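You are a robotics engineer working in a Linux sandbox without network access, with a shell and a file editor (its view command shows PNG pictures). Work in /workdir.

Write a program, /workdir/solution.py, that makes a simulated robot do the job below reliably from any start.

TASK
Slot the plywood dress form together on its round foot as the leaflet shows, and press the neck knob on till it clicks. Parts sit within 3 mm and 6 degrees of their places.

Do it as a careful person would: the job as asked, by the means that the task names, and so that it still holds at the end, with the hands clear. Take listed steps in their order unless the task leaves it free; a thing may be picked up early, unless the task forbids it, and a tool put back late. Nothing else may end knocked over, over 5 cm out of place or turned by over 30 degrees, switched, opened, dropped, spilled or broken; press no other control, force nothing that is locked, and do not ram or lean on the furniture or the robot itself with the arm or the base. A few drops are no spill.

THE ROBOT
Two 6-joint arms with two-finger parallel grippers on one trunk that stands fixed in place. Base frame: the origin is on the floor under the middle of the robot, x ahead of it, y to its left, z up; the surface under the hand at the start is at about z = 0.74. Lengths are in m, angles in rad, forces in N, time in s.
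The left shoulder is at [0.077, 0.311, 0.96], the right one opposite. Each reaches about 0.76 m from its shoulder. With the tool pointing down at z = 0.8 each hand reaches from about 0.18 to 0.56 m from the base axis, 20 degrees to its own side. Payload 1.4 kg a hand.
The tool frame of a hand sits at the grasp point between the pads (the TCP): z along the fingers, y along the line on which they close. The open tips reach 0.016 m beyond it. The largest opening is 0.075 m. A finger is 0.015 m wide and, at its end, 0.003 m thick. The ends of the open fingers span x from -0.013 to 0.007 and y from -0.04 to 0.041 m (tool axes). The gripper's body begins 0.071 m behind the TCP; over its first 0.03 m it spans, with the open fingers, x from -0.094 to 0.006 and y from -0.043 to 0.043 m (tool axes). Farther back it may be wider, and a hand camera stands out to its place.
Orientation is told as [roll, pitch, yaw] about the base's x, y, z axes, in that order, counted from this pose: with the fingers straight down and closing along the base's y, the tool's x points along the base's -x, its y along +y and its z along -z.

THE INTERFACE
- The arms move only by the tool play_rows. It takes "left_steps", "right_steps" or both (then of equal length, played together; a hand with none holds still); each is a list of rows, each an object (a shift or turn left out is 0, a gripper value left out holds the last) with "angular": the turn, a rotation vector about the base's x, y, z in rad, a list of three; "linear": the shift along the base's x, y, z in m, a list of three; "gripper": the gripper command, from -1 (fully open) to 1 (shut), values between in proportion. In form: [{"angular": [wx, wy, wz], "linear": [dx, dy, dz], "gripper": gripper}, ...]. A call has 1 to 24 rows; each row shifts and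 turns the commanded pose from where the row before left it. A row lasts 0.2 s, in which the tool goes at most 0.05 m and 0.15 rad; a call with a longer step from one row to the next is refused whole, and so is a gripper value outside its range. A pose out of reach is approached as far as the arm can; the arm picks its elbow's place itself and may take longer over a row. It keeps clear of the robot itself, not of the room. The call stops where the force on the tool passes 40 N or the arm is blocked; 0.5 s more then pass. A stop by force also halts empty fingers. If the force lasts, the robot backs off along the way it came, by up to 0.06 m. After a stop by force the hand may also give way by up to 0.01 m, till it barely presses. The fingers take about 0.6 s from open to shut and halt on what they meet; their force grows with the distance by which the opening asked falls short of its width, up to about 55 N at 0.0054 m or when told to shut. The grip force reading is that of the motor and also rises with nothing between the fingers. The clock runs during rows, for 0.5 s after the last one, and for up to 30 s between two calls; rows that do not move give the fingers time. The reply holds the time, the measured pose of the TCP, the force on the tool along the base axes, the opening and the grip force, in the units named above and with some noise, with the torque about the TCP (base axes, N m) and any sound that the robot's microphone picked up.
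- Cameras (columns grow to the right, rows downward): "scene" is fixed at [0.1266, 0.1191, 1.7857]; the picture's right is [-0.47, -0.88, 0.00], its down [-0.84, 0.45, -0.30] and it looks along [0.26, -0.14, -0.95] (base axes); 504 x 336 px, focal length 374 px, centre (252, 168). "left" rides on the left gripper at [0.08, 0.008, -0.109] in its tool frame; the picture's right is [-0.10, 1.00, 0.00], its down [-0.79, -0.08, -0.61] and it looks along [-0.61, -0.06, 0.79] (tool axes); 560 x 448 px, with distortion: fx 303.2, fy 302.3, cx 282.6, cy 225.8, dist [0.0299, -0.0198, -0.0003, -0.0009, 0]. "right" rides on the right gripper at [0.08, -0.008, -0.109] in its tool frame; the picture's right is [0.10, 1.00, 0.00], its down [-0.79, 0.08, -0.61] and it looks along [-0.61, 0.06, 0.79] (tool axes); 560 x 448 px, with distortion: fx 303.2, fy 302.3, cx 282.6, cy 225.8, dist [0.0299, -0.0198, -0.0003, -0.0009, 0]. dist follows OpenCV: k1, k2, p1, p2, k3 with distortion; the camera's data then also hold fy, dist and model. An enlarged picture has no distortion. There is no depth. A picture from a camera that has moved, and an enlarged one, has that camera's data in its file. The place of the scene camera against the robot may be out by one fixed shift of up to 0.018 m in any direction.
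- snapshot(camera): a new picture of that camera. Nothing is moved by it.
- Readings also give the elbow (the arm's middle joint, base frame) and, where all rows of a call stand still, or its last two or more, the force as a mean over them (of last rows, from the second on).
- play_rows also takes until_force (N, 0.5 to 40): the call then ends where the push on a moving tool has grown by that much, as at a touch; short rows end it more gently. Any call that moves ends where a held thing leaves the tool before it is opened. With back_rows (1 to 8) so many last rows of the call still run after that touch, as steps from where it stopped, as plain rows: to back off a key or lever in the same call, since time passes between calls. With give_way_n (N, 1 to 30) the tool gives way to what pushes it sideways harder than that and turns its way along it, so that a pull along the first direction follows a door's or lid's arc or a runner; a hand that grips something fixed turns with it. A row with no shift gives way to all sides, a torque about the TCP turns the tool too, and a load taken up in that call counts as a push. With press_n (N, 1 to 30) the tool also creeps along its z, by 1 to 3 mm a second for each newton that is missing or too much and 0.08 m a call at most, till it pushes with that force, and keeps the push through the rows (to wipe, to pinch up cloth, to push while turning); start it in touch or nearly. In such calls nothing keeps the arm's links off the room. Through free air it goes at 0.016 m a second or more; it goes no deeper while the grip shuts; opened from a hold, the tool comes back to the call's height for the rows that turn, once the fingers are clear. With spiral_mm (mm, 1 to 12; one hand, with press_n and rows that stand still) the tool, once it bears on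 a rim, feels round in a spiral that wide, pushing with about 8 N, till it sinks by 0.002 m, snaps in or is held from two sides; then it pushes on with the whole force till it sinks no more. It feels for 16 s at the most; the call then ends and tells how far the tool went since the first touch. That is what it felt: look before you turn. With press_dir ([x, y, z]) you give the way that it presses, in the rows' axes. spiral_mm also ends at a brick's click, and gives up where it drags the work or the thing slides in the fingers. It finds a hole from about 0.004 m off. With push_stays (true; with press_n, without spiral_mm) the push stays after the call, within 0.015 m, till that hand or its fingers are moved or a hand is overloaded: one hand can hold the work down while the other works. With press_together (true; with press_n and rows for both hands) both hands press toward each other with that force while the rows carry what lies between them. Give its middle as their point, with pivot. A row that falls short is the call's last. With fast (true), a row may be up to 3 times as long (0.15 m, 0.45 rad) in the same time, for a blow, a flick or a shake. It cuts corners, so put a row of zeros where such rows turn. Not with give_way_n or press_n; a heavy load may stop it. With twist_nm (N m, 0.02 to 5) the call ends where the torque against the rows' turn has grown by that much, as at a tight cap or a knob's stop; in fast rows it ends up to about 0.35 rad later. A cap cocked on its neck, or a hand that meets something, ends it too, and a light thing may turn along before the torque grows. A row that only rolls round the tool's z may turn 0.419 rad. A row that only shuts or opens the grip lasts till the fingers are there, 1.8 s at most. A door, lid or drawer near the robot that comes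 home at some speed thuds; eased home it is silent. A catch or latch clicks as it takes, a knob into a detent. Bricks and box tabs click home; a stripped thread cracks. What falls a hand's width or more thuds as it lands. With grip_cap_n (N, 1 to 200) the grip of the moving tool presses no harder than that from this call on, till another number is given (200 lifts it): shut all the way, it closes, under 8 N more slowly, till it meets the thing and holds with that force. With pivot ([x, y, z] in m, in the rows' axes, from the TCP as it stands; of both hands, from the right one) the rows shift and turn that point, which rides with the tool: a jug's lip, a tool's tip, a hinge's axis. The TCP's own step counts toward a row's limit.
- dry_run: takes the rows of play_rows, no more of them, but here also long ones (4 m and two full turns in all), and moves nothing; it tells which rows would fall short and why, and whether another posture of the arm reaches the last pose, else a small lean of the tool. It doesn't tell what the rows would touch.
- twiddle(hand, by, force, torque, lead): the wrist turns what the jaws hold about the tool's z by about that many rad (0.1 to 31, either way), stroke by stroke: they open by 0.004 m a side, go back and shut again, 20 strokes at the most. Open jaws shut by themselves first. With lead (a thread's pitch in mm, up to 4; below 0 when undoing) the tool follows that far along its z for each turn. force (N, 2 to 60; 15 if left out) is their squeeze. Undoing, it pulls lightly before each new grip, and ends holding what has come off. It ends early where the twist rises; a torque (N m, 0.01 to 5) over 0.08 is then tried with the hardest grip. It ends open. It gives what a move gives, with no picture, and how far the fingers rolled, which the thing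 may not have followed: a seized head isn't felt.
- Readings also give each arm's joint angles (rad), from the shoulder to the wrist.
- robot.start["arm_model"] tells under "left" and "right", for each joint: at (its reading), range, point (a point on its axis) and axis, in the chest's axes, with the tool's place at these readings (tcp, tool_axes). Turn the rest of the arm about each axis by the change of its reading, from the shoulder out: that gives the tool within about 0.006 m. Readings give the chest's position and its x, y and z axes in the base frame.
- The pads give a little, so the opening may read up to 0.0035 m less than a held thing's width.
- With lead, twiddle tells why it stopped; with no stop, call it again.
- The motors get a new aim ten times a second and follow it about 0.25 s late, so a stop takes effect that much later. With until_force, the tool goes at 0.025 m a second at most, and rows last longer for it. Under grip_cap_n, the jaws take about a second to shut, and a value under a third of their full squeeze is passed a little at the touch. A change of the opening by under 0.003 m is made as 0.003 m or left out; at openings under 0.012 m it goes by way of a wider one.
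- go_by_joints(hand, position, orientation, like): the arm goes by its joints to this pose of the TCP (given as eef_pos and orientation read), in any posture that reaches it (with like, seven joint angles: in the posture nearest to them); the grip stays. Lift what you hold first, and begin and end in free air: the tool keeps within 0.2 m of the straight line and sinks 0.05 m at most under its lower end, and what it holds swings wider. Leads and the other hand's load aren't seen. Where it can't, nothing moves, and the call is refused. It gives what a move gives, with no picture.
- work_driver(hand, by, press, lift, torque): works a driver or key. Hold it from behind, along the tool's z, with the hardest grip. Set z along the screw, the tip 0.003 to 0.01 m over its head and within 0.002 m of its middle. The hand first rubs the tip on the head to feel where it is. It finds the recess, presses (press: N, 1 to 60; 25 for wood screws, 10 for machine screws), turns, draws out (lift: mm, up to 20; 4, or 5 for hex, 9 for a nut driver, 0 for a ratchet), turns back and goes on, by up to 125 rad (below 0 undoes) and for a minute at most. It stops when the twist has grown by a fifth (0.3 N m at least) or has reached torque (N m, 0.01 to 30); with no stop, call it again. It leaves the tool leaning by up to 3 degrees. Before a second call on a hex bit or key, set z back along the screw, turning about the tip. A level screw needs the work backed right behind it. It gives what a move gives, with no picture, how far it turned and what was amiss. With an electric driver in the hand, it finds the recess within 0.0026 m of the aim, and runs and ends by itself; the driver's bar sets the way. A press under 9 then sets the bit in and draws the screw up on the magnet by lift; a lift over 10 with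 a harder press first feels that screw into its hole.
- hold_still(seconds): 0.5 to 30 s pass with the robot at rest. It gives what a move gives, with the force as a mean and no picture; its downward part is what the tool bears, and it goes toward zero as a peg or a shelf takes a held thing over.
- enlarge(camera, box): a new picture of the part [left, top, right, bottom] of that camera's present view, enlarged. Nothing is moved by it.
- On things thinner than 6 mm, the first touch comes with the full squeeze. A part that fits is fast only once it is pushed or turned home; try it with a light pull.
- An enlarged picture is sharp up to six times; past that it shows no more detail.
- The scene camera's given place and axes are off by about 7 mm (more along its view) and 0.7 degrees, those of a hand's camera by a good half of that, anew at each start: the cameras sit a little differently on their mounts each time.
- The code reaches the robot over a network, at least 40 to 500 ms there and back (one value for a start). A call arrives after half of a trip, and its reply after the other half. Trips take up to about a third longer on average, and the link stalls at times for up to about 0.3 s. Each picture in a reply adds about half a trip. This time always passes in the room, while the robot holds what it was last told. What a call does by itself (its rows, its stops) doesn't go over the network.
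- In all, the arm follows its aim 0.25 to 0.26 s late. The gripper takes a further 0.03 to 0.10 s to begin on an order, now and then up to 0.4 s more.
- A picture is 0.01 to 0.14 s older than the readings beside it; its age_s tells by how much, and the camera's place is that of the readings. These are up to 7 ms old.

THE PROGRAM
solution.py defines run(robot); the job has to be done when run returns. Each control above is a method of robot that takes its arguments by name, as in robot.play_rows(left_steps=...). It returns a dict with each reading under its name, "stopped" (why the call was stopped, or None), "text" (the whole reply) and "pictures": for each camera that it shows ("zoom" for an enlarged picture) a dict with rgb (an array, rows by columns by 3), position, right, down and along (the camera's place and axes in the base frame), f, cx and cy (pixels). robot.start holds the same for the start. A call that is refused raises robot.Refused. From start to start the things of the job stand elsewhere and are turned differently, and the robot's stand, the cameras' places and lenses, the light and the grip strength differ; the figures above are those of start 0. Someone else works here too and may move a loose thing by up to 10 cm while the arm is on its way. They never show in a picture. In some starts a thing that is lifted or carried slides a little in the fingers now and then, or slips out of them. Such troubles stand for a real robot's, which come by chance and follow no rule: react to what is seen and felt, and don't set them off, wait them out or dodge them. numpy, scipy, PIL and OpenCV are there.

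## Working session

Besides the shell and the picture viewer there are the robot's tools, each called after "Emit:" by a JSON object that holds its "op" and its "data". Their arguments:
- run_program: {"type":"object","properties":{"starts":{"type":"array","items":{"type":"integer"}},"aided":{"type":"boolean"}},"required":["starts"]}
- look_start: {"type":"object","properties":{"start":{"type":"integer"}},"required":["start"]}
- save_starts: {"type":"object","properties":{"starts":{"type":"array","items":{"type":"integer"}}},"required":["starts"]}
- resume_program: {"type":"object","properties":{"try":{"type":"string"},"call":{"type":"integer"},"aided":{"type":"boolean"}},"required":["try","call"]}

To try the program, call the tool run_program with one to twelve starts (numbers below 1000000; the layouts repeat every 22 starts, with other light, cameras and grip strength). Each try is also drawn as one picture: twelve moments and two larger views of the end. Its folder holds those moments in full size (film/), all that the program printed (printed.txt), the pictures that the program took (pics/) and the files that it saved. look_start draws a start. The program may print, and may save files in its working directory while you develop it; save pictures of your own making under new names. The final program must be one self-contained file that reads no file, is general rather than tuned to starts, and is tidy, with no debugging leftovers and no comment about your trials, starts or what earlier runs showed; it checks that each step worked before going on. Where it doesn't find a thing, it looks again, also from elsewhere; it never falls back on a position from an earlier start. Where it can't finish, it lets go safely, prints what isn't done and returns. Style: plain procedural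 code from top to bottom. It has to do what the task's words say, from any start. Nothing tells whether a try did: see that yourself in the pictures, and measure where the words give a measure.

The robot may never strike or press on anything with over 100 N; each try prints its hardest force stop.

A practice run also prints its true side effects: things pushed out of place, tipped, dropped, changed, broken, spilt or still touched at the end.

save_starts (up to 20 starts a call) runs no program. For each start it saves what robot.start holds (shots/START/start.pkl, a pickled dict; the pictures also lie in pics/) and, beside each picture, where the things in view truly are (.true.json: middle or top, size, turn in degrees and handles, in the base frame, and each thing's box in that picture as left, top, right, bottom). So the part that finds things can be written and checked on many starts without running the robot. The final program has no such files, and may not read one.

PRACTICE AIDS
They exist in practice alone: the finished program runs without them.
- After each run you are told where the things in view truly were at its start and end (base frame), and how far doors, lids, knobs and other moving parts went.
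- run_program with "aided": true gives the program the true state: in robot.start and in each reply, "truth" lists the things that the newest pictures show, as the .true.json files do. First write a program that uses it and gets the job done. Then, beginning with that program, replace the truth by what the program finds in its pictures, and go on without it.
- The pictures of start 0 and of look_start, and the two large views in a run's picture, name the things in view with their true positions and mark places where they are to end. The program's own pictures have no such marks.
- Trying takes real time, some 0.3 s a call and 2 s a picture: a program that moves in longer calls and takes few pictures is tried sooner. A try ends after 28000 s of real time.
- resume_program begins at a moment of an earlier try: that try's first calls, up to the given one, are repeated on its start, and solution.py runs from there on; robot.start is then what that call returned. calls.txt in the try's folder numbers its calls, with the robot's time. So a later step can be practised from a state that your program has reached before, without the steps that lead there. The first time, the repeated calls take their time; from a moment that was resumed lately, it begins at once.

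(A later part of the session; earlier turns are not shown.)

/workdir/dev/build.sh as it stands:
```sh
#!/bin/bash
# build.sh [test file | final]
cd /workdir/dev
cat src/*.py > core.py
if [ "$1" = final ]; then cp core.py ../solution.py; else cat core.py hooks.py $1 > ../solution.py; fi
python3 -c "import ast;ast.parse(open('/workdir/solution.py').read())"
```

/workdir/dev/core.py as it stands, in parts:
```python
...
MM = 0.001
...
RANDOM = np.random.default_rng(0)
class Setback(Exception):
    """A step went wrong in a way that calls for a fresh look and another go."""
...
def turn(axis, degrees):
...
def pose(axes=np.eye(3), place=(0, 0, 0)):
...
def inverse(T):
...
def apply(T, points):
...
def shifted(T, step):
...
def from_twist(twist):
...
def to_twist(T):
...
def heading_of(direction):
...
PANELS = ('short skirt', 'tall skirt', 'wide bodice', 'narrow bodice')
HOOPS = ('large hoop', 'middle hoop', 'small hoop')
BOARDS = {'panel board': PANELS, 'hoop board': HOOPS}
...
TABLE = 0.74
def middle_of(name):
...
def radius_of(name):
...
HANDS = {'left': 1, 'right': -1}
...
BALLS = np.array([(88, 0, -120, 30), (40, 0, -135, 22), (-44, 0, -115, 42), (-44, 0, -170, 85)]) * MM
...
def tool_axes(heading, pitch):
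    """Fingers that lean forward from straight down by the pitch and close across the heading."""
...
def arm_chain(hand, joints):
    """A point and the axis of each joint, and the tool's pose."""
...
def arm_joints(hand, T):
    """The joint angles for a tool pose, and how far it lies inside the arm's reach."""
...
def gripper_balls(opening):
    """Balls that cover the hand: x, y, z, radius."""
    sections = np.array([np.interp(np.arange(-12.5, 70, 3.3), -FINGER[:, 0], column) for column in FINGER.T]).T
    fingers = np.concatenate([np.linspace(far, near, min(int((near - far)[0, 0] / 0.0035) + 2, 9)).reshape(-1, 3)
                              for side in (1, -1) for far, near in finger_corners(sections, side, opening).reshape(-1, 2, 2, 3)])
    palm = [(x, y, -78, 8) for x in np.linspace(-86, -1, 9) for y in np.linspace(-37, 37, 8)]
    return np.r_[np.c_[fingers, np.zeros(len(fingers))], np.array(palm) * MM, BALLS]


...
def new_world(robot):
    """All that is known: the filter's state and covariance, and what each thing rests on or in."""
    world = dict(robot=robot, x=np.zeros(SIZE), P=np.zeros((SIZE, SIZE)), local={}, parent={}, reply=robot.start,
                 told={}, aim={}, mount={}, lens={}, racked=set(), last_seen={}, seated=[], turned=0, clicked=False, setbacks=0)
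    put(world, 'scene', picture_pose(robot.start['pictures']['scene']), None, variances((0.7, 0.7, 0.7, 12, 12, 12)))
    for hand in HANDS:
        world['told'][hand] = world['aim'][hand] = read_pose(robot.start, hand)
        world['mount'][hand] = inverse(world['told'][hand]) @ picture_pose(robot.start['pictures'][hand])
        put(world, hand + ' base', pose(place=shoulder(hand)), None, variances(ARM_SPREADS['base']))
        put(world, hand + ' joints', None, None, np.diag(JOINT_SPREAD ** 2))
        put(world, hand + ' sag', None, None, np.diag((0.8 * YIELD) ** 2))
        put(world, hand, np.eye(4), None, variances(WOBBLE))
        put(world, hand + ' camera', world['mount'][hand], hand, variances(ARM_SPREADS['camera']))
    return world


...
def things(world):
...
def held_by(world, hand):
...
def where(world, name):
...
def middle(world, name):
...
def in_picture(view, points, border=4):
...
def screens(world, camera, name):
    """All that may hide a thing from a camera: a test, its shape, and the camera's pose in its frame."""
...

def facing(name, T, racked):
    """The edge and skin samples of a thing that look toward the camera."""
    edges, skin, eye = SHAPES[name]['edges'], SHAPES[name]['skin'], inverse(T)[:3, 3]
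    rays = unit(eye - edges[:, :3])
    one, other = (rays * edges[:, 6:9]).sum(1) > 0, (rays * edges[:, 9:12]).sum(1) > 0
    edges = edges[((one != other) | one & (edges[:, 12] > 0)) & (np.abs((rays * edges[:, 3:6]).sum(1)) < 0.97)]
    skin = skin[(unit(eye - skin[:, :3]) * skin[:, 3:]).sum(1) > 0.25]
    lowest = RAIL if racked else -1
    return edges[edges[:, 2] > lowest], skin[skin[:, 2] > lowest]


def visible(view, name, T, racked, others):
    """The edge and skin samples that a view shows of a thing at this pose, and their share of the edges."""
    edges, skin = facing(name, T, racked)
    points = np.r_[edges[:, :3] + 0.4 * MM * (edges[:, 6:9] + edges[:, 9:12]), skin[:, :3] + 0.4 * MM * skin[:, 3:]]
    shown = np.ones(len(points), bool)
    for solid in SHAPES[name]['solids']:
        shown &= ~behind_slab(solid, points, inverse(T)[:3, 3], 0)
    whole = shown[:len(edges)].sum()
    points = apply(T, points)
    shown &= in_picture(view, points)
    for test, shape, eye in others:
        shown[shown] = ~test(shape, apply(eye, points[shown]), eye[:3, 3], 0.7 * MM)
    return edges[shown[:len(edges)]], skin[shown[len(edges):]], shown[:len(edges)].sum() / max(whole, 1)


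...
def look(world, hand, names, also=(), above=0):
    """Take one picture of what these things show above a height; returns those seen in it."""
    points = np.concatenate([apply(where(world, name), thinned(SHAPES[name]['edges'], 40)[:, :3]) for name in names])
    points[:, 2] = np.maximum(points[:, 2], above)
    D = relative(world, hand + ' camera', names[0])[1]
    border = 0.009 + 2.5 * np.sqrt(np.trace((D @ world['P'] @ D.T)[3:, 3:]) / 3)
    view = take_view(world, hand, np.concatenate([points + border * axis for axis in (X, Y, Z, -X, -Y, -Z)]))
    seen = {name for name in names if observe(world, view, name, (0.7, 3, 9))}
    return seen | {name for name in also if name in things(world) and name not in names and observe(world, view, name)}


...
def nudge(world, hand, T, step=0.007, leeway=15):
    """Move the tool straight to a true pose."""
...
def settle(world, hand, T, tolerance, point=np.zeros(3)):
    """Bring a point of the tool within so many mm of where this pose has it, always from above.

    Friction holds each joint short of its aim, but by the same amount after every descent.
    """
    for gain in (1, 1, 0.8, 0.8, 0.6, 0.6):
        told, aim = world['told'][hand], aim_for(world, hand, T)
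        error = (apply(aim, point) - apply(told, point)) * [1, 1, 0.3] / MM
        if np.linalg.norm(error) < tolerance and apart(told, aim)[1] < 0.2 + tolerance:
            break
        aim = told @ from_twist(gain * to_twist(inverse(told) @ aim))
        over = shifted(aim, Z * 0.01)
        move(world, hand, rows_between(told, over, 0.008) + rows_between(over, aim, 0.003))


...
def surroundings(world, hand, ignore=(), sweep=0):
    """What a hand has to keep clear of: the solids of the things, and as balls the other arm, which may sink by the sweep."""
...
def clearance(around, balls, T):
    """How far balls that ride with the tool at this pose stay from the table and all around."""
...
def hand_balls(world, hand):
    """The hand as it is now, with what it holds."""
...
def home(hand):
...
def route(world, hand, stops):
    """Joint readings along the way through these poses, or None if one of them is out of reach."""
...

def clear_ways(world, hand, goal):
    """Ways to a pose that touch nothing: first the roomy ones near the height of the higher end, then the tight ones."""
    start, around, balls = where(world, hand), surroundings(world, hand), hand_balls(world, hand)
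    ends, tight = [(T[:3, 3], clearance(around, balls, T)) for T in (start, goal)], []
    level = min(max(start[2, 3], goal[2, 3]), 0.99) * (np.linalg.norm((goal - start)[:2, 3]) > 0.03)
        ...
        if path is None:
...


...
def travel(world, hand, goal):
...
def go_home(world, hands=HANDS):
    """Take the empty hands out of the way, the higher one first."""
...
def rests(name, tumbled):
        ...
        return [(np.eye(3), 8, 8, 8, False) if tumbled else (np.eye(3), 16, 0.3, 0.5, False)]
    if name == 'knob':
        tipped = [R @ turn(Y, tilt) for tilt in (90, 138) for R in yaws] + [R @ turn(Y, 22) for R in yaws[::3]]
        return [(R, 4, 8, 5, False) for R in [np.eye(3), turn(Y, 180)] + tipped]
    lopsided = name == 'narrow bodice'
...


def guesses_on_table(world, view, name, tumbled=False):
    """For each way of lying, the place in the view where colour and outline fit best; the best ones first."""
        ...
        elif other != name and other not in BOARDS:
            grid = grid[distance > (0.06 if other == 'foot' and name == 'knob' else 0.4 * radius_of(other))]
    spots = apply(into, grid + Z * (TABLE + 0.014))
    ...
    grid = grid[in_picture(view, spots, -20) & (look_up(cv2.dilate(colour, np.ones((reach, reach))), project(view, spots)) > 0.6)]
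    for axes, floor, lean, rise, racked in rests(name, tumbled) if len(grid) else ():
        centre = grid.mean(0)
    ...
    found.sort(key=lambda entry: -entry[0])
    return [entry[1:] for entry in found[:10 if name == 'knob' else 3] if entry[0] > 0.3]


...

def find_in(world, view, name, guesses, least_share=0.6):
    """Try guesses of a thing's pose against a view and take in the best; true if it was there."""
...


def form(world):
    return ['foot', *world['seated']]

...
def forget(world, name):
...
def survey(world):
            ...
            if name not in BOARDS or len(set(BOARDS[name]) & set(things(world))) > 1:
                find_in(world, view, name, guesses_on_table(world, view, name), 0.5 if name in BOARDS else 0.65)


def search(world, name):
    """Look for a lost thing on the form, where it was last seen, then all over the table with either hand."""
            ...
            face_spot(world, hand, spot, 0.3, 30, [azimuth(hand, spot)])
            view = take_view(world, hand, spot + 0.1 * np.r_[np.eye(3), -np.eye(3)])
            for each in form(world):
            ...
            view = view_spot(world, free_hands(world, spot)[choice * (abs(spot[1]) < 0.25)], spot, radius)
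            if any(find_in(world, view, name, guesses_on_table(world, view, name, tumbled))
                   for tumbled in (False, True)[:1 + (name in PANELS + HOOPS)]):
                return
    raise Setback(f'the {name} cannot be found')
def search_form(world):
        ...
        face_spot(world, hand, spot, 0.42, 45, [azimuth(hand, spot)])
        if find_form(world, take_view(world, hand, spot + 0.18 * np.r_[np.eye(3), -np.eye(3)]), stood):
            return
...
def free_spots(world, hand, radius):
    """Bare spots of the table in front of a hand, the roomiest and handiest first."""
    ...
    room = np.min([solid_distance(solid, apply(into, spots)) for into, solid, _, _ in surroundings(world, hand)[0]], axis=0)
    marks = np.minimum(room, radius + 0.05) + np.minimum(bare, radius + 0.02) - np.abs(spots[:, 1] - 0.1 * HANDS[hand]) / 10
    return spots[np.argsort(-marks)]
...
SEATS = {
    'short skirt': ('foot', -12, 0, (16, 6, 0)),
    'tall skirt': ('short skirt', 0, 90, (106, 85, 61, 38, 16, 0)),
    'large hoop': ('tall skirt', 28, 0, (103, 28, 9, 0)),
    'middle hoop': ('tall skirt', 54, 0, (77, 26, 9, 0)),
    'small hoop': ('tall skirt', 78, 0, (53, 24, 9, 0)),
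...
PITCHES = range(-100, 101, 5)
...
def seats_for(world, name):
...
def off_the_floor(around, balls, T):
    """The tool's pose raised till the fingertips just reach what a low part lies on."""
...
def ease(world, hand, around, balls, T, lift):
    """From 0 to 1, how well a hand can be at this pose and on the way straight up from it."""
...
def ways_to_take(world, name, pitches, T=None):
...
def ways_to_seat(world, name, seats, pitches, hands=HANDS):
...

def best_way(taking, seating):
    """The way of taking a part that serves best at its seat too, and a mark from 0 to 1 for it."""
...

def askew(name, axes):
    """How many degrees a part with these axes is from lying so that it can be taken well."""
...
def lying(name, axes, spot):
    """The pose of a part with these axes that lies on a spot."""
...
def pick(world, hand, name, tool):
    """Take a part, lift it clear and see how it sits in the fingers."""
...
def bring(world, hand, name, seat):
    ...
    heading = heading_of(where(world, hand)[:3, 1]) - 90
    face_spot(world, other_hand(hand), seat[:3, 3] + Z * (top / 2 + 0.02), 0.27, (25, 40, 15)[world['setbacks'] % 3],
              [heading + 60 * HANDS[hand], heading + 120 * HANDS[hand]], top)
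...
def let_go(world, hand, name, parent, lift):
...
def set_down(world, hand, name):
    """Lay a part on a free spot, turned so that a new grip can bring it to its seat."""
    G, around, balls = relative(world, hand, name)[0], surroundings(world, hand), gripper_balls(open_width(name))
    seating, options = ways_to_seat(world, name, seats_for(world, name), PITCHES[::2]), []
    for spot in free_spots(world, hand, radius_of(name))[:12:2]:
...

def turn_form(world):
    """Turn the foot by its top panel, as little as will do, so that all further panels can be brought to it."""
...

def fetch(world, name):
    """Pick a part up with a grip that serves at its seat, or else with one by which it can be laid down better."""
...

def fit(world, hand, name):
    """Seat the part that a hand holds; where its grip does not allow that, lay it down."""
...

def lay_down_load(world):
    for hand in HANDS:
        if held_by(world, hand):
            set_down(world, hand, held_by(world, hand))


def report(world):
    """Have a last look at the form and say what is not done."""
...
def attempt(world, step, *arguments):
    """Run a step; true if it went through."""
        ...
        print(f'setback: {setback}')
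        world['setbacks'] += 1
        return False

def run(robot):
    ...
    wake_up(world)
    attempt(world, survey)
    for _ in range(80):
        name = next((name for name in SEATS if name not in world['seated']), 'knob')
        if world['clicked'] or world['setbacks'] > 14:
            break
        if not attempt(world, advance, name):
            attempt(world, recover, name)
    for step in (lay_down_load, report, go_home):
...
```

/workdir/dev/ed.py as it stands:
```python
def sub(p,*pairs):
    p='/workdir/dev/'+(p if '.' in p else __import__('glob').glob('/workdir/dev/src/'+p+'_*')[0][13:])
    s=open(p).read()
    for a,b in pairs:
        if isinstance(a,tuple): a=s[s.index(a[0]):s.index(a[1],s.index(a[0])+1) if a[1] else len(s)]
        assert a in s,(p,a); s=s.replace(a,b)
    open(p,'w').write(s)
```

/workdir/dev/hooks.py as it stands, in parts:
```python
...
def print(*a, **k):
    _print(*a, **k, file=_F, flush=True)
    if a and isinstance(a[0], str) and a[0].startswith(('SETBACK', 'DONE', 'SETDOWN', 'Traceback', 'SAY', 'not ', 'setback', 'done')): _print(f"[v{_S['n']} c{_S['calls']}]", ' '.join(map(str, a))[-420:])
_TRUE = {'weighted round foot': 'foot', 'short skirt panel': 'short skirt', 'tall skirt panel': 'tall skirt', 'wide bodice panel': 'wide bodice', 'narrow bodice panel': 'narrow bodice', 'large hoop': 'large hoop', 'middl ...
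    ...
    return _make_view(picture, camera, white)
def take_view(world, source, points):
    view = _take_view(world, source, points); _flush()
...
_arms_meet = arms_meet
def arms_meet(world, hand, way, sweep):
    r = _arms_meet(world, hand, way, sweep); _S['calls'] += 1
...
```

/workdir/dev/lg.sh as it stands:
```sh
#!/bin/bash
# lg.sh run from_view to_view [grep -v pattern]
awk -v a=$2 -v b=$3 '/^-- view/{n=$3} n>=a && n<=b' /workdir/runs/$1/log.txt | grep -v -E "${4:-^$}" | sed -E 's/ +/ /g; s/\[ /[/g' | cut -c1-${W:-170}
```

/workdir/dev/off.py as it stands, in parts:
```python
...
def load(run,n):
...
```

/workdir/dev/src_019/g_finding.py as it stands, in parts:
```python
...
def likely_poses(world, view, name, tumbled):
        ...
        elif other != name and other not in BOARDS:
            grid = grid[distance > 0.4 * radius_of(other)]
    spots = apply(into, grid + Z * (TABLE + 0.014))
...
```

```bash
cd /workdir/runs; F="saw  (foot|short|tall|large|middle|small|wide|narrow|panel|hoop)|MISS short|play (left|right) [0-9][0-9] rows|play (left|right) 1 rows .0. 0. 0.. at"; grep -n "knob" 022_start8/log.txt | head -12 | cut -c1-200;  ../dev/lg.sh 022_start8 158 174 "$F"; echo =====;  grep -n "knob" 022_start7/log.txt | head -3 | cut -c1-200; ../dev/lg.sh 022_start7 144 158 "$F"
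```

```text
10:   no knob [(0.47, 0.49, 1.0)] 0.1s
19:   no knob [(0.0, 0.0, 0.0), (0.0, 0.0, 0.0), (0.0, 0.0, 0.0), (0.0, 0.0, 0.0), (0.58, 0.45, 0.25), (0.0, 0.0, 0.0), (0.0, 0.0, 0.0), (0.0, 0.0, 0.0), (0.0, 0.0, 0.0), (0.0, 0.0, 0.0)] 0.1s
28:   FOUND knob [(0.7, 0.79, 1.0), (0.61, 0.94, 1.0), (0.56, 0.89, 1.0), (0.74, 0.87, 1.0), (0.76, 0.84, 1.0), (0.78, 0.87, 1.0), (0.62, 0.82, 1.0), (0.78, 0.86, 1.0), (0.76, 0.9, 1.0), (0.47, 0.92, 
32:   saw  knob n2 sup 0.82 col 0.85 share 1.00 off [-1.03 -0.41  7.26] [-1.36  1.07  1.61]
504:   saw  knob n2 sup 0.80 col 0.89 share 0.88 off [-0.65 -1.02  4.44] [ 2.07  0.28 -0.97]
967:PLAN knob ('right', (45, 0)) 0.9 0.96 heading -29 tilt 2
971:   MISS knob n3 sup 0.10 col 0.03 share 1.00 off [-1.36 -1.08  1.9 ] [-6.32  2.3  -0.15]
972:setback: the knob is not where it was
1001:   MISS knob n3 sup 0.16 col 0.03 share 1.00 off [-9.56 -0.26  4.95] [-14.64 -36.53  -2.36]
1005:   no knob [(0.21, 0.73, 1.0), (0.15, 0.72, 1.0), (0.17, 0.7, 1.0), (0.17, 0.78, 1.0), (0.27, 0.76, 1.0), (0.18, 0.7, 0.9), (0.59, 0.76, 1.0), (0.06, 0.77, 1.0), (0.15, 0.84, 0.96), (0.17, 0.77, 
1011:   FOUND knob [(0.82, 0.83, 0.75), (0.62, 0.88, 0.43), (0.42, 0.99, 0.67), (0.49, 0.77, 0.66), (0.69, 0.85, 0.59), (0.55, 0.92, 0.4), (0.26, 0.91, 0.49), (0.44, 0.98, 0.68), (0.63, 0.69, 0.77), (
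1013:PLAN knob ('right', (-95, 0)) 0 0.91 heading 5 tilt 140
-- view 158 left f=928 call 411 t=477
 TRUE-ERR (part axes) [-0.6 -0.07 0.03] true rel [4.11 -0.33 12. ] tilts 0 0
SEATED narrow bodice [0.04 0.45 0.29]
PLAN knob ('right', (45, 0)) 0.9 0.96 heading -29 tilt 2
 play right 1 rows [0. 0. 0.] -0.28 at [283.8 -407.9 987.7] F [-0.3, -0.1, -0.2] open 0.0477 lag 2 
-- view 159 right f=1177 call 420 t=490
 MISS knob n3 sup 0.10 col 0.03 share 1.00 off [-1.36 -1.08 1.9 ] [-6.32 2.3 -0.15]
setback: the knob is not where it was
 play left 1 rows [1.13 1.43 2.72] at [287. 428.3 998.9] F [-0.6, -1.3, -0.1] open 0.0298 lag 3 
 play right 1 rows [-1.11 0.01 2.01] at [551.9 -308.1 796.2] F [5.2, 0.6, -2.1] open 0.0477 lag 4 
 play left 1 rows [0. 0. 0.] -1.0 at [287.8 428.3 999.6] F [-0.7, 0.1, -0.6] open 0.0744 lag 1 
-- view 160 left f=535 call 429 t=497
 play right 1 rows [0. 0. 0.] -1.0 at [283.8 -407.6 988.7] F [-0.5, 0.5, -0.4] open 0.0747 lag 2 
-- view 161 right f=553 call 437 t=505
-- view 162 right f=1360 call 440 t=510
 MISS knob n3 sup 0.16 col 0.03 share 1.00 off [-9.56 -0.26 4.95] [-14.64 -36.53 -2.36]
 play right 8 rows [18.05 -0.9 24.69] at [463.6 -295.7 912.3] F [-5.6, -0.1, -1.6] open 0.0747 lag 3 
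-- view 163 right f=517 call 443 t=512
 no knob [(0.21, 0.73, 1.0), (0.15, 0.72, 1.0), (0.17, 0.7, 1.0), (0.17, 0.78, 1.0), (0.27, 0.76, 1.0), (0.18, 0.7, 0.9), (0.59, 0.76, 1.0), (0.06, 0.77, 1.0), (0.15, 0.8
 play right 6 rows [-22.22 86.45 1.5 ] at [440.8 -212.5 911.8] F [6.0, 1.0, 0.8] open 0.0747 lag 1 
-- view 164 right f=516 call 446 t=516
 FOUND knob [(0.82, 0.83, 0.75), (0.62, 0.88, 0.43), (0.42, 0.99, 0.67), (0.49, 0.77, 0.66), (0.69, 0.85, 0.59), (0.55, 0.92, 0.4), (0.26, 0.91, 0.49), (0.44, 0.98, 0.68)
PLAN knob ('right', (-95, 0)) 0 0.91 heading 5 tilt 140
 play right 1 rows [0. 0. 0.] -0.28 at [285.1 -408.7 989.6] F [0.5, 0.1, 1.2] open 0.0477 lag 2 
-- view 165 right f=892 call 453 t=526
 MISS knob n3 sup 0.55 col 0.98 share 1.00 off [-3.72 7.62 -4.79] [15.15 -1.51 -1.34]
setback: the knob is not where it was
 play left 1 rows [0.17 -0.22 -0.2 ] at [286.7 425.3 989. ] F [0.7, 0.1, 0.0] open 0.0744 lag 0 
 play right 1 rows [1.33 0.43 5.13] at [645.7 -304.3 802.3] F [3.7, 0.4, -0.9] open 0.0477 lag 0 
-- view 166 left f=536 call 462 t=532
 play right 1 rows [0. 0. 0.] -1.0 at [282.7 -407.6 987.8] F [1.3, 0.2, 0.6] open 0.0747 lag 2 
-- view 167 right f=553 call 470 t=539
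-- view 168 right f=1361 call 473 t=542
 saw knob n3 sup 0.66 col 0.92 share 1.00 off [1.26 0.97 2.22] [0.76 1.78 0.11]
PLAN knob ('right', (-95, 0)) 0 0.88 heading 3 tilt 140
 play right 1 rows [0. 0. 0.] -0.28 at [283.4 -410.4 984.4] F [1.6, 0.1, 0.6] open 0.0477 lag 1 
-- view 169 right f=1090 call 481 t=548
 MISS knob n3 sup 0.53 col 0.93 share 1.00 off [-6.51 1.11 -3.11] [4.01 -4.25 -0.27]
setback: the knob is not where it was
 play left 1 rows [0.57 0.14 0.25] at [287.3 425.6 990.3] F [0.7, -0.6, 0.5] open 0.0744 lag 0 
 play right 1 rows [-1.26 -0.58 3.23] at [644.2 -305.2 797.8] F [-1.6, -0.1, 0.8] open 0.0477 lag 2 
-- view 170 left f=532 call 490 t=555
 play right 1 rows [0. 0. 0.] -1.0 at [283.2 -409.8 988.9] F [0.6, -0.1, 0.8] open 0.0747 lag 1 
-- view 171 right f=555 call 498 t=562
-- view 172 right f=1362 call 501 t=565
 MISS knob n3 sup 0.28 col 0.85 share 1.00 off [-0.81 5.36 1.6 ] [0.1 0.33 1.71]
 play right 6 rows [-19.02 -0.4 25.6 ] at [519.8 -294.5 908.3] F [0.8, 0.2, -0.4] open 0.0747 lag 2 
-- view 173 right f=518 call 504 t=567
 FOUND knob [(0.65, 0.9, 1.0), (0.12, 0.7, 1.0), (0.7, 0.82, 1.0), (0.86, 0.74, 1.0), (0.8, 0.86, 1.0), (0.86, 0.89, 1.0), (0.63, 0.89, 1.0), (0.71, 0.81, 1.0), (0.57, 0.
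PLAN knob ('right', (45, 0)) 0.89 0.94 heading -33 tilt 1
 play right 1 rows [0. 0. 0.] -0.28 at [283.5 -410.5 987.1] F [0.9, -0.4, 1.0] open 0.0477 lag 1 
-- view 174 right f=976 call 512 t=577
 saw knob n1 sup 0.93 col 0.96 share 1.00 off [-0.36 -0.84 -0.53] [1.7 -1.32 0.52]
 play right 4 rows [-1.79 0.71 -24.1 ] at [647.3 -303.3 774.9] F [-7.7, -1.9, 1.9] open 0.0477 lag 4 
=====
19:   no knob [(0.0, 0.0, 0.0), (0.0, 0.0, 0.0), (0.0, 0.0, 0.0), (0.0, 0.0, 0.0), (0.0, 0.0, 0.0), (0.0, 0.0, 0.0), (0.84, 0.55, 0.65), (0.49, 0.48, 0.33), (0.0, 0.0, 0.0), (0.0, 0.0, 0.0)] 0.2s
32:   no knob [(0.18, 0.52, 1.0), (0.24, 0.51, 1.0), (0.13, 0.56, 1.0), (0.26, 0.57, 1.0), (0.28, 0.56, 1.0), (0.22, 0.52, 1.0), (0.25, 0.51, 1.0), (0.16, 0.5, 1.0), (0.22, 0.53, 1.0), (0.3, 0.53, 1.0
42:   FOUND knob [(0.99, 0.86, 0.64), (0.85, 0.66, 0.66), (0.89, 0.77, 0.74), (0.91, 0.74, 0.77), (0.88, 0.78, 0.77), (0.7, 0.86, 0.77), (0.85, 0.4, 0.65), (0.73, 0.72, 0.6), (0.93, 0.81, 0.75), (0.62
-- view 144 left f=824 call 375 t=457
 TRUE-ERR (part axes) [0.31 0.27 -0.08] true rel [3.16 -0.58 11.99] tilts 1 0
SEATED narrow bodice [-0.09 0.57 0.77]
PLAN knob ('right', (95, 0)) 0.48 0.79 heading -232 tilt 139
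 play right 1 rows [0. 0. 0.] -0.28 at [290.7 -416.9 990.7] F [0.0, 1.0, -0.5] open 0.048 lag 2 
-- view 145 right f=1353 call 385 t=469
 MISS knob n3 sup 0.89 col 0.91 share 1.00 off [-8.51 37.43 -11.99] [-3.13 -0.99 4.46]
setback: the knob is not where it was
 play left 1 rows [-0.48 -1.74 1.01] at [283.6 419.5 990. ] F [2.7, 2.2, 2.4] open 0.0296 lag 2 
 play right 1 rows [-0.18 -1.19 2.19] at [353.8 -181.7 802.5] F [0.5, 0.9, -0.9] open 0.048 lag 2 
 play left 1 rows [0. 0. 0.] -1.0 at [282.5 419.5 990. ] F [0.0, -0.8, 0.0] open 0.0746 lag 1 
-- view 146 left f=556 call 395 t=478
 play right 1 rows [0. 0. 0.] -1.0 at [289.8 -417.1 991.8] F [-0.6, 0.1, -0.3] open 0.075 lag 1 
-- view 147 right f=547 call 403 t=485
-- view 148 right f=1361 call 406 t=489
 MISS knob n3 sup 0.21 col 0.48 share 1.00 off [-7.46 8.39 -15.15] [4.84 -0.35 1.91]
 play right 6 rows [18.48 2.5 25.59] at [269.2 -188.4 914.2] F [-2.1, -0.5, -1.7] open 0.075 lag 2 
-- view 149 right f=516 call 409 t=491
 FOUND knob [(0.7, 0.72, 1.0), (0.96, 0.79, 1.0), (0.61, 0.63, 1.0), (0.72, 0.82, 0.74), (0.71, 0.71, 1.0), (0.72, 0.81, 0.73), (0.6, 0.58, 1.0), (0.64, 0.61, 1.0), (0.83
PLAN knob ('right', (-135, 0)) 0 0.99 heading 75 tilt 180
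 play right 1 rows [0. 0. 0.] -0.28 at [291. -416.5 991.3] F [-0.8, 1.2, -1.2] open 0.048 lag 2 
-- view 150 right f=1065 call 417 t=505
 saw knob n1 sup 0.99 col 0.75 share 1.00 off [0.05 -0.28 1.26] [-0.43 0.87 0.71]
 play right 4 rows [-1.4 0.84 -23.38] at [360.6 -189.2 782.5] F [-0.5, -0.3, 0.2] open 0.048 lag 3 
-- view 151 right f=1232 call 419 t=507
 saw knob n1 sup 0.99 col 0.68 share 1.00 off [-0.01 -0.06 -0.76] [-0.03 0.77 0.19]
 play right 3 rows [-0.34 1.03 -19.62] at [360.6 -187.9 763.1] F [0.5, 0.1, 0.6] open 0.048 lag 4 
-- view 152 right f=1230 call 421 t=509
 saw knob n1 sup 0.99 col 0.43 share 1.00 off [-0.06 -0.06 -1.3 ] [-0.33 0.46 0.08]
 play right 1 rows [0. 0. 0.] 1.0 at [360.3 -188. 762.9] F [0.1, -0.9, 0.5] open 0.0244 lag 3 
 play right 6 rows [0.32 -0.07 40.14] at [359. -187.4 800.4] F [1.4, 0.9, -3.0] open 0.0244 lag 2 
-- view 153 right f=1175 call 424 t=511
 saw knob n1 sup 1.00 col 0.77 share 0.77 off [0.11 -0.02 0.29] [0.21 -0.13 -0.11]
FIT knob 0
-- view 154 scene f=609 call 425 t=516
 MISS wide bodice n2 sup 0.61 col 1.00 share 0.64 off [0.27 0.11 0.36] [0.19 0.4 0.39]
 MISS narrow bodice n2 sup 0.56 col 0.86 share 0.81 off [0.28 -0.1 0.13] [0.54 0.15 -1.72]
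SETDOWN knob 0.87 [0.35 -0.09 0.76] -240.00000000000003 42.0
 play right 9 rows [-1.84 0.78 -33.11] at [338.2 -91.8 762.7] F [-2.6, -4.7, 6.2] open 0.0244 lag 10 
 play right 1 rows [0.3 0.43 9.93] at [337.8 -92.9 764.2] F [0.6, 1.9, -1.0] open 0.0244 lag 2 
 play right 1 rows [0. 0. 0.] -0.06666666666666665 at [337.7 -92.8 765. ] F [-0.9, -0.3, -0.9] open 0.0396 lag 1 
 play right 8 rows [0.47 -0.55 50.05] at [339. -93.7 812.3] F [0.6, 0.2, -0.6] open 0.0396 lag 2 
-- view 155 right f=1353 call 433 t=528
 saw knob n1 sup 0.96 col 0.88 share 1.00 off [4.25 1. -0.82] [-3.85 4.04 -1.5 ]
PLAN knob ('right', (50, 0)) 0.85 0.98 heading -60 tilt 88
 play right 1 rows [0. 0. 0.] -0.28 at [288. -418.5 993.4] F [1.4, -1.2, 1.5] open 0.0484 lag 1 
-- view 156 right f=1353 call 441 t=536
 saw knob n1 sup 0.98 col 0.91 share 1.00 off [-0.52 -0.03 -0.37] [-1.08 7.36 1.06]
 play right 4 rows [-0.28 -0.56 -23.28] at [350.5 -99. 785.9] F [0.6, -0.1, 0.5] open 0.0484 lag 3 
-- view 157 right f=1354 call 443 t=538
 saw knob n1 sup 1.00 col 0.92 share 1.00 off [-0.44 -0.11 1.11] [-0.95 4.42 0.34]
 play right 4 rows [0.43 -0.4 -22.99] at [349.7 -99.2 767.2] F [-3.9, -0.1, 3.6] open 0.0484 lag 7 
-- view 158 right f=1289 call 445 t=539
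 saw knob n1 sup 1.00 col 0.91 share 1.00 off [-0.4 -0.08 0.64] [-1.06 3.32 0.17]
 play right 5 rows [1.67 -0.27 -5.28] at [350.9 -99. 766.6] F [-2.6, -1.0, 5.6] open 0.0482 lag 11 
 play right 5 rows [0.44 -0.43 -4.64] at [351.4 -98.9 766.6] F [-3.9, -1.7, 10.8] open 0.048 lag 16 
 play right 2 rows [-0.75 1.65 15.96] at [349.9 -97.7 768.3] F [3.5, 0.0, -0.2] open 0.0484 lag 3 
setback: the right hand was held up
 play left 1 rows [-0.02 0.79 0.43] at [283.4 422.9 988.2] F [-0.6, -0.3, 0.0] open 0.0746 lag 0 
 play right 1 rows [0. -0.2 -0.3] at [349.9 -97.9 768. ] F [1.8, -0.3, 0.3] open 0.0484 lag 0 
 play right 1 rows [0. 0. 0.] -0.45066666666666655 at [348.8 -98.2 768.4] F [0.0, -0.5, 0.1] open 0.0544 lag 1 
 play right 6 rows [0.13 -0.15 40.06] at [350.7 -98.4 804.9] F [1.7, 0.0, -0.1] open 0.0544 lag 3 
```

```bash
cd /workdir/runs/022_start8; FLIP=0 COLS=4 SC=0.7 python3 /workdir/dev/mont.py /tmp/m.png v159.jpg v162.jpg v163.jpg v165.jpg v168.jpg v169.jpg v172.jpg v173.jpg ../022_start7/v145.jpg ../022_start7/v149.jpg ../022_start7/v155.jpg ../022_start7/v158.jpg
```

```text
(no output)
```

View /tmp/m.png

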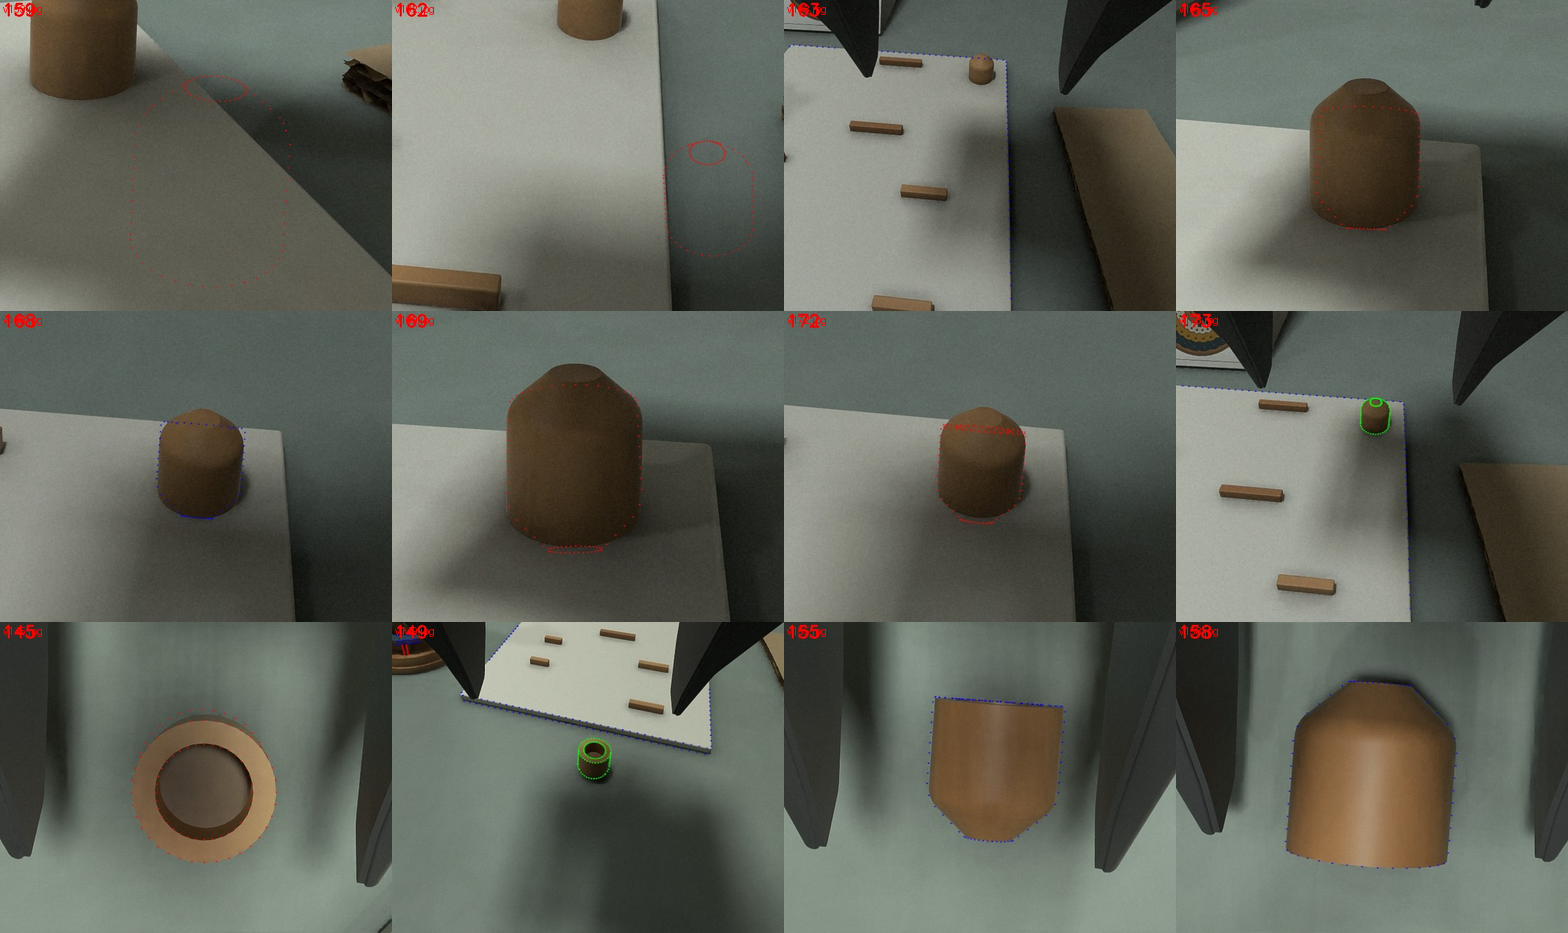

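```bash
cd /workdir/dev; cat > /tmp/e.py <<'EOF'
import sys; sys.path.insert(0,'/workdir/dev')
from ed import sub
sub('c',
("    return np.r_[np.c_[fingers, np.zeros(len(fingers))], np.array(palm) * MM, BALLS]",
 "    return np.r_[np.c_[fingers, 0.15 * np.maximum(-0.04 - fingers[:, 0], 0)], np.array(palm) * MM, BALLS]"),
)
sub('d',("clicked=False, setbacks=0)","clicked=False,\n                 setbacks=[])"))
sub('e',
("def facing(",'''def in_sight(view, points, others):
    """Which of these points in the camera's frame lie in the picture and behind none of the screens."""
    shown = in_picture(view, points)
    for test, shape, eye in others:
        shown[shown] = ~test(shape, apply(eye, points[shown]), eye[:3, 3], 0.7 * MM)
    return shown


def facing('''),
(("    points = apply(T, points)\n    shown &= in_picture","    return edges[shown"),"    shown[shown] = in_sight(view, apply(T, points[shown]), others)\n"),
("def take_view(",'''def around(spot, radius):
    return spot + radius * np.r_[np.eye(3), -np.eye(3)]


def take_view('''.replace('around','star')),
("np.concatenate([points + border * axis for axis in (X, Y, Z, -X, -Y, -Z)])","np.concatenate([star(point, border) for point in points])"),
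)
sub('f',
("        aim = told @ from_twist(gain * to_twist(inverse(told) @ aim))\n",
 "        leaning = max(0, (told - world['aim'][hand])[2, 3] - 0.005)\n        aim = shifted(told @ from_twist(gain * to_twist(inverse(told) @ aim)), Z * leaning)\n"),
(("def clear_ways","def arms_meet"),'''def raised(T, height):
    return shifted(T, Z * max(0, height - T[2, 3]))


def detours(hand, start, goal):
    """Stops to try between two poses: across at the height of the higher one, at others, by way of home, at random."""
    level = min(max(start[2, 3], goal[2, 3]), 0.99) * (np.linalg.norm((goal - start)[:2, 3]) > 0.03)
    for between in ([], [home(hand)]):
        for height in sorted([level, 0, *np.arange(0.85, 1.1, 0.04)], key=lambda height: abs(height - level - 0.005)):
            yield [raised(start, height), *between, raised(goal, height)]
    for _ in range(80):
        up, down = (raised(T, RANDOM.uniform(0.75, 1)) for T in (start, goal))
        out, back = (shifted(T, RANDOM.normal(0, (0.06, 0.06, 0.02)) + 0.2 * (home(hand) - T)[:3, 3]) for T in (up, down))
        yield [up, out, back, down]


def clear_ways(world, hand, goal):
    """Ways to a pose that gain room as they leave its ends: first the roomy ones, then the tight ones."""
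    start, around, balls = where(world, hand), surroundings(world, hand), hand_balls(world, hand)
    ends, tight = [(T[:3, 3], clearance(around, balls, T)) for T in (start, goal)], []
    for stops in detours(hand, start, goal):
        path, least = route(world, hand, [start, *stops, goal]), 1
        for T in (true_tool(world, hand, joints) for joints in path or ()):
            scant, ample = (min([most] + [gap - less + slope * np.linalg.norm(T[:3, 3] - end) for end, gap in ends])
                            for most, less, slope in ((0.012, 0.003, 0.1), (0.025, 0.001, 0.2)))
            least = min(least, (clearance(around, balls, T) - scant) / (ample - scant))
            if least < 0:
                break
        if path and least >= 0:
            way = [world['told'][hand]] + [arm_chain(hand, joints)[2] for joints in path[::-2][::-1]]
            if least >= 1:
                yield way
            else:
                tight.append((least, way))
    yield from (way for _, way in sorted(tight, key=lambda entry: -entry[0]))


'''),
)
sub('g',
("            grid = grid[distance > (0.06 if other == 'foot' and name == 'knob' else 0.4 * radius_of(other))]","            grid = grid[distance > 0.4 * radius_of(other)]"),
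("    for axes, floor, lean, rise, racked in rests","    if name == 'knob':\n        grid = grid[in_sight(view, apply(into, grid + Z * (TABLE + 0.018)), screens(world, view['camera'], name))]\n    for axes, floor, lean, rise, racked in rests"),
("    return [entry[1:] for entry in found[:10 if name == 'knob' else 3] if entry[0] > 0.3]","    return [entry[1:] for entry in found if entry[0] > 0.3]"),
("def find_in(world, view, name, guesses, least_share=0.6):","def find_in(world, view, name, guesses, least_share):"),
("def form(world):",'''def find(world, view, name, tumbled=False):
    """Search the table in a view for a thing; how the small knob lies is told from an enlarged picture."""
    guesses, tried = guesses_on_table(world, view, name, tumbled), []
    if name != 'knob':
        return find_in(world, view, name, guesses[:4], 0.5 if name in BOARDS else 0.65)
    for spot in (apply(guess[0], middle_of(name)) for guess in guesses):
        if len(tried) < 3 and all(np.linalg.norm(spot - other) > 0.02 for other in tried):
            tried.append(spot)
            close = take_view(world, view['camera'].split()[0], star(spot, 0.035))
            if find_in(world, close, name, guesses_on_table(world, close, name)[:12], 0.75):
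                return True
    return False


def form(world):'''),
("                find_in(world, view, name, guesses_on_table(world, view, name), 0.5 if name in BOARDS else 0.65)\n","                find(world, view, name)\n"),
("spot + 0.1 * np.r_[np.eye(3), -np.eye(3)]","star(spot, 0.1)"),
("spot + 0.18 * np.r_[np.eye(3), -np.eye(3)]","star(spot, 0.18)"),
("""            if any(find_in(world, view, name, guesses_on_table(world, view, name, tumbled))
                   for tumbled in (False, True)[:1 + (name in PANELS + HOOPS)]):
""","""            if find(world, view, name) or name in PANELS + HOOPS and find(world, view, name, True):
"""),
("np.minimum(room, radius + 0.05) + np.minimum(bare, radius + 0.02) - np.abs(spots[:, 1] - 0.1 * HANDS[hand]) / 10",
 "np.minimum(room, radius + 0.07) + np.minimum(bare, radius + 0.02) - np.abs(spots[:, 1] - 0.1 * HANDS[hand]) / 10"),
)
sub('h',
(("def best_way","def askew"),'''def best_way(taking, seating, whim=0):
    """The way of taking a part that serves best at its seat too, and a mark from 0 to 1 for it."""
    marks = {way: (0.9 * min(taking[way][0], seating[way][0]) + 0.1 * max(taking[way][0], seating[way][0]))
             / (1 + abs(way[1][0] - 42) / 80) for way in taking if way in seating}
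    way = max(marks, key=lambda way: marks[way] + whim * RANDOM.random(), default=None)
    return way, marks.get(way, 0)


def whim(world):
    """How much chance has a say in a choice: the more, the oftener the present part has gone wrong."""
    return min(0.1 * world['setbacks'].count(len(world['seated'])), 0.4)


def built_up_to(world, name):
    """A copy of the world in which all parts before this one sit in their seats."""
    built = dict(world, local=dict(world['local']), parent=dict(world['parent']), seated=list(world['seated']))
    for each in list(SEATS)[len(world['seated']):list(SEATS).index(name)]:
        base, height, angle, _ = SEATS[each]
        built['local'][each], built['parent'][each] = pose(turn(Z, angle), Z * height * MM), base
        built['seated'].append(each)
    return built


def prospect(world, name, T, seating):
    """From 0 to 1, how well a part that lies at this pose can be taken and seated."""
    crowding = np.clip(np.linalg.norm((T - where(world, 'foot'))[:2, 3]) / 0.05 - 2, 0.2, 1)
    return crowding * best_way(ways_to_take(world, name, {key[0] for _, key in seating}, T), seating)[1]


'''),
)
sub('i',
("(25, 40, 15)[world['setbacks'] % 3]","(25, 40, 15)[round(10 * whim(world)) % 3]"),
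(("    seating, options = ways_to_seat(","def turn_form"),'''    built, options = built_up_to(world, name), []
    seating = ways_to_seat(built, name, seats_for(built, name), PITCHES[::2])
    for spot in free_spots(world, hand, radius_of(name))[:16:2]:
        for heading in range(-120, 121, 20):
            turned = [tool_axes(heading, pitch) @ G[:3, :3] for pitch in range(-45, 50, 3)]
            for axes in sorted((R for R in turned if askew(name, R) < 16), key=lambda R: askew(name, R)):
                T = lying(name, axes, spot)
                tool = off_the_floor(around, balls, T @ inverse(G))
                mark = ease(world, hand, around, balls, tool, 0.04)
                if mark > 0.6:
                    mark = prospect(built, name, T, seating) + mark / 5 - askew(name, axes) / 100
                    options.append((mark + whim(world) * RANDOM.random(), tool))
                    break
        if any(mark > 0.7 + whim(world) for mark, _ in options):
            break
    if not options:
        raise Setback(f'there is no way to lay the {name} down')
    mark, tool = max(options, key=lambda option: option[0])
    print('SETDOWN', name, round(mark, 2), tool[:3, 3], round(heading_of(tool[:3, 1]) - 90), round(np.degrees(np.arccos(-tool[2, 2]))))
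    travel(world, hand, shifted(tool, Z * 0.03))
    nudge(world, hand, shifted(tool, -Z * MM), 0.004, 25)
    let_go(world, hand, name, None, 0.06)
    forget(world, name)
    find(world, take_view(world, hand, star(world['last_seen'][name], radius_of(name) + 0.05)), name, True)


'''),
)
sub('j',
(("def fetch(","def fit("),'''def pick_to_lay_down(world, name):
    """Pick a part up with a grip by which it can be laid down better."""
    taking = ways_to_take(world, name, range(-145, 146, 5))
    if not taking:
        raise Setback(f'there is no way to take the {name}')
    way = max(taking, key=lambda way: taking[way][0] - abs(abs(way[1][0]) - 90) / 100 + whim(world) * RANDOM.random())
    print('PLAN lay', name, way, round(taking[way][0], 2), 'heading', round(heading_of(taking[way][1][:3, 1]) - 90), 'tilt', round(np.degrees(np.arccos(where(world, name)[2, 2]))))
    pick(world, way[0], name, taking[way][1])


def lay_down_load(world):
    for hand in HANDS:
        if held_by(world, hand):
            set_down(world, hand, held_by(world, hand))


def ready_knob(world):
    """While the table is still open, lay the knob so that it can be taken safely beside the finished form."""
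    for goes_left in (3, 2, 1, 0):
        lay_down_load(world)
        for name in ('foot', 'knob'):
            if name not in things(world):
                search(world, name)
        go_home(world)
        built = built_up_to(world, 'knob')
        seating = ways_to_seat(built, 'knob', seats_for(built, 'knob'), PITCHES)
        print('KNOB', round(prospect(built, 'knob', where(world, 'knob'), seating), 2), middle(world, 'knob'), round(np.degrees(np.arccos(where(world, 'knob')[2, 2]))))
        if not goes_left or prospect(built, 'knob', where(world, 'knob'), seating) > 0.4:
            return
        pick_to_lay_down(world, 'knob')


def fetch(world, name):
    """Pick a part up, if possible with a grip that serves at its seat."""
    go_home(world)
    if name in PANELS and world['seated']:
        turn_form(world)
    taking = ways_to_take(world, name, PITCHES)
    seating = ways_to_seat(world, name, seats_for(world, name), {key[0] for _, key in taking})
    way, mark = best_way(taking, seating, whim(world))
    if mark < 0.15:
        return pick_to_lay_down(world, name)
    print('PLAN', name, way, round(mark, 2), round(taking[way][0], 2), 'heading', round(heading_of(taking[way][1][:3, 1]) - 90), 'tilt', round(np.degrees(np.arccos(where(world, name)[2, 2]))))
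    pick(world, way[0], name, taking[way][1])


'''),
('''def lay_down_load(world):
    for hand in HANDS:
        if held_by(world, hand):
            set_down(world, hand, held_by(world, hand))


def report''','def report'),
("        world['setbacks'] += 1\n","        world['setbacks'].append(len(world['seated']))\n"),
("    attempt(world, survey)\n","""    attempt(world, survey)
    for _ in range(4):
        if attempt(world, ready_knob):
            break
        attempt(world, recover, 'knob')
    attempt(world, lay_down_load)
"""),
("world['setbacks'] > 14","len(world['setbacks']) > 15"),
)
sub('hooks.py',("'SETDOWN', ","'SETDOWN', 'KNOB', "))
EOF
python3 /tmp/e.py; ./build.sh; cat > h6.py <<'EOF'
from off import *
w,v=load('022_start6',173); hand='left'; w['setbacks']=[]
w2,_=load('022_start6',174)
goal=pose(where(w2,hand)[:3,:3],where(w2,hand)[:3,3]-Z*0.02)
around,balls=surroundings(w,hand),hand_balls(w,hand)
t=time.time()
for way in islice(clear_ways(w,hand,goal),2):
    print(time.time()-t,[round(1000*clearance(around,balls,true_tool(w,hand,arm_joints(hand,T)[0]))) for T in way])
for run in ('022_start6','022_start7','022_start13','022_start8','022_start4','022_start5'):
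    w,v=load(run,7); w['setbacks']=[]; t=time.time()
    for h in HANDS: w['told'][h]=home(h)
    b=built_up_to(w,'knob'); s=ways_to_seat(b,'knob',seats_for(b,'knob'),PITCHES)
    print(run,prospect(b,'knob',where(w,'knob'),s),round(np.degrees(np.arccos(where(w,'knob')[2,2]))),time.time()-t, sorted(k[1][0] for k in s if k[0]=='right'))
EOF
python3 h6.py
```

```text
1.1974577903747559 [0, 4, 16, 34, 51, 70, 71, 63, 58, 55, 52, 53, 60, 70, 77, 79, 81, 84, 86, 89, 93, 95, 95, 95, 93, 89, 85, 80, 75, 70, 63, 49, 34, 26, 25]
1.2318394184112549 [0, 7, 9, 9, 11, 13, 16, 17, 20, 24, 29, 36, 43, 45, 51, 57, 63, 67, 69, 72, 75, 78, 76, 72, 69, 65, 61, 60, 61, 66, 64, 48, 36, 29, 27, 22, 22, 25]
022_start6 0.0 136 2.4689178466796875 [-75, -70, -65, -60, -55, -50, -45, 35, 40, 45, 50, 55, 60, 65, 70, 75, 80, 85, 90, 95, 100]
022_start7 0.24827524305018375 139 2.4262876510620117 [-75, -70, -65, -60, -55, -50, -45, -35, -30, 35, 40, 45, 50, 55, 60, 65, 70, 75, 80, 85, 90, 95, 100]
022_start13 0.6851316121155482 90 2.1774919033050537 [-80, -75, -70, -65, -60, -55, -50, -45, -40, -35, 30, 35, 40, 45, 50, 55, 60, 65, 70, 75, 80, 85, 90, 95]
022_start8 0.8987799281074159 3 2.8525187969207764 [-75, -70, -65, -60, -55, -50, -45, -40, -35, 35, 40, 45, 50, 55, 60, 65, 70, 75, 80, 85, 90, 95, 100]
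022_start4 0.7974867763982962 2 2.368259906768799 [45, 50, 55, 60, 65, 70, 75, 80, 85, 90, 95, 100]
022_start5 0.8279652746741222 2 2.2050955295562744 [-85, -80, -60, -55, -50, -45, 35, 40, 45, 50, 55, 60, 65, 70, 75, 80, 85, 90, 95, 100]
```

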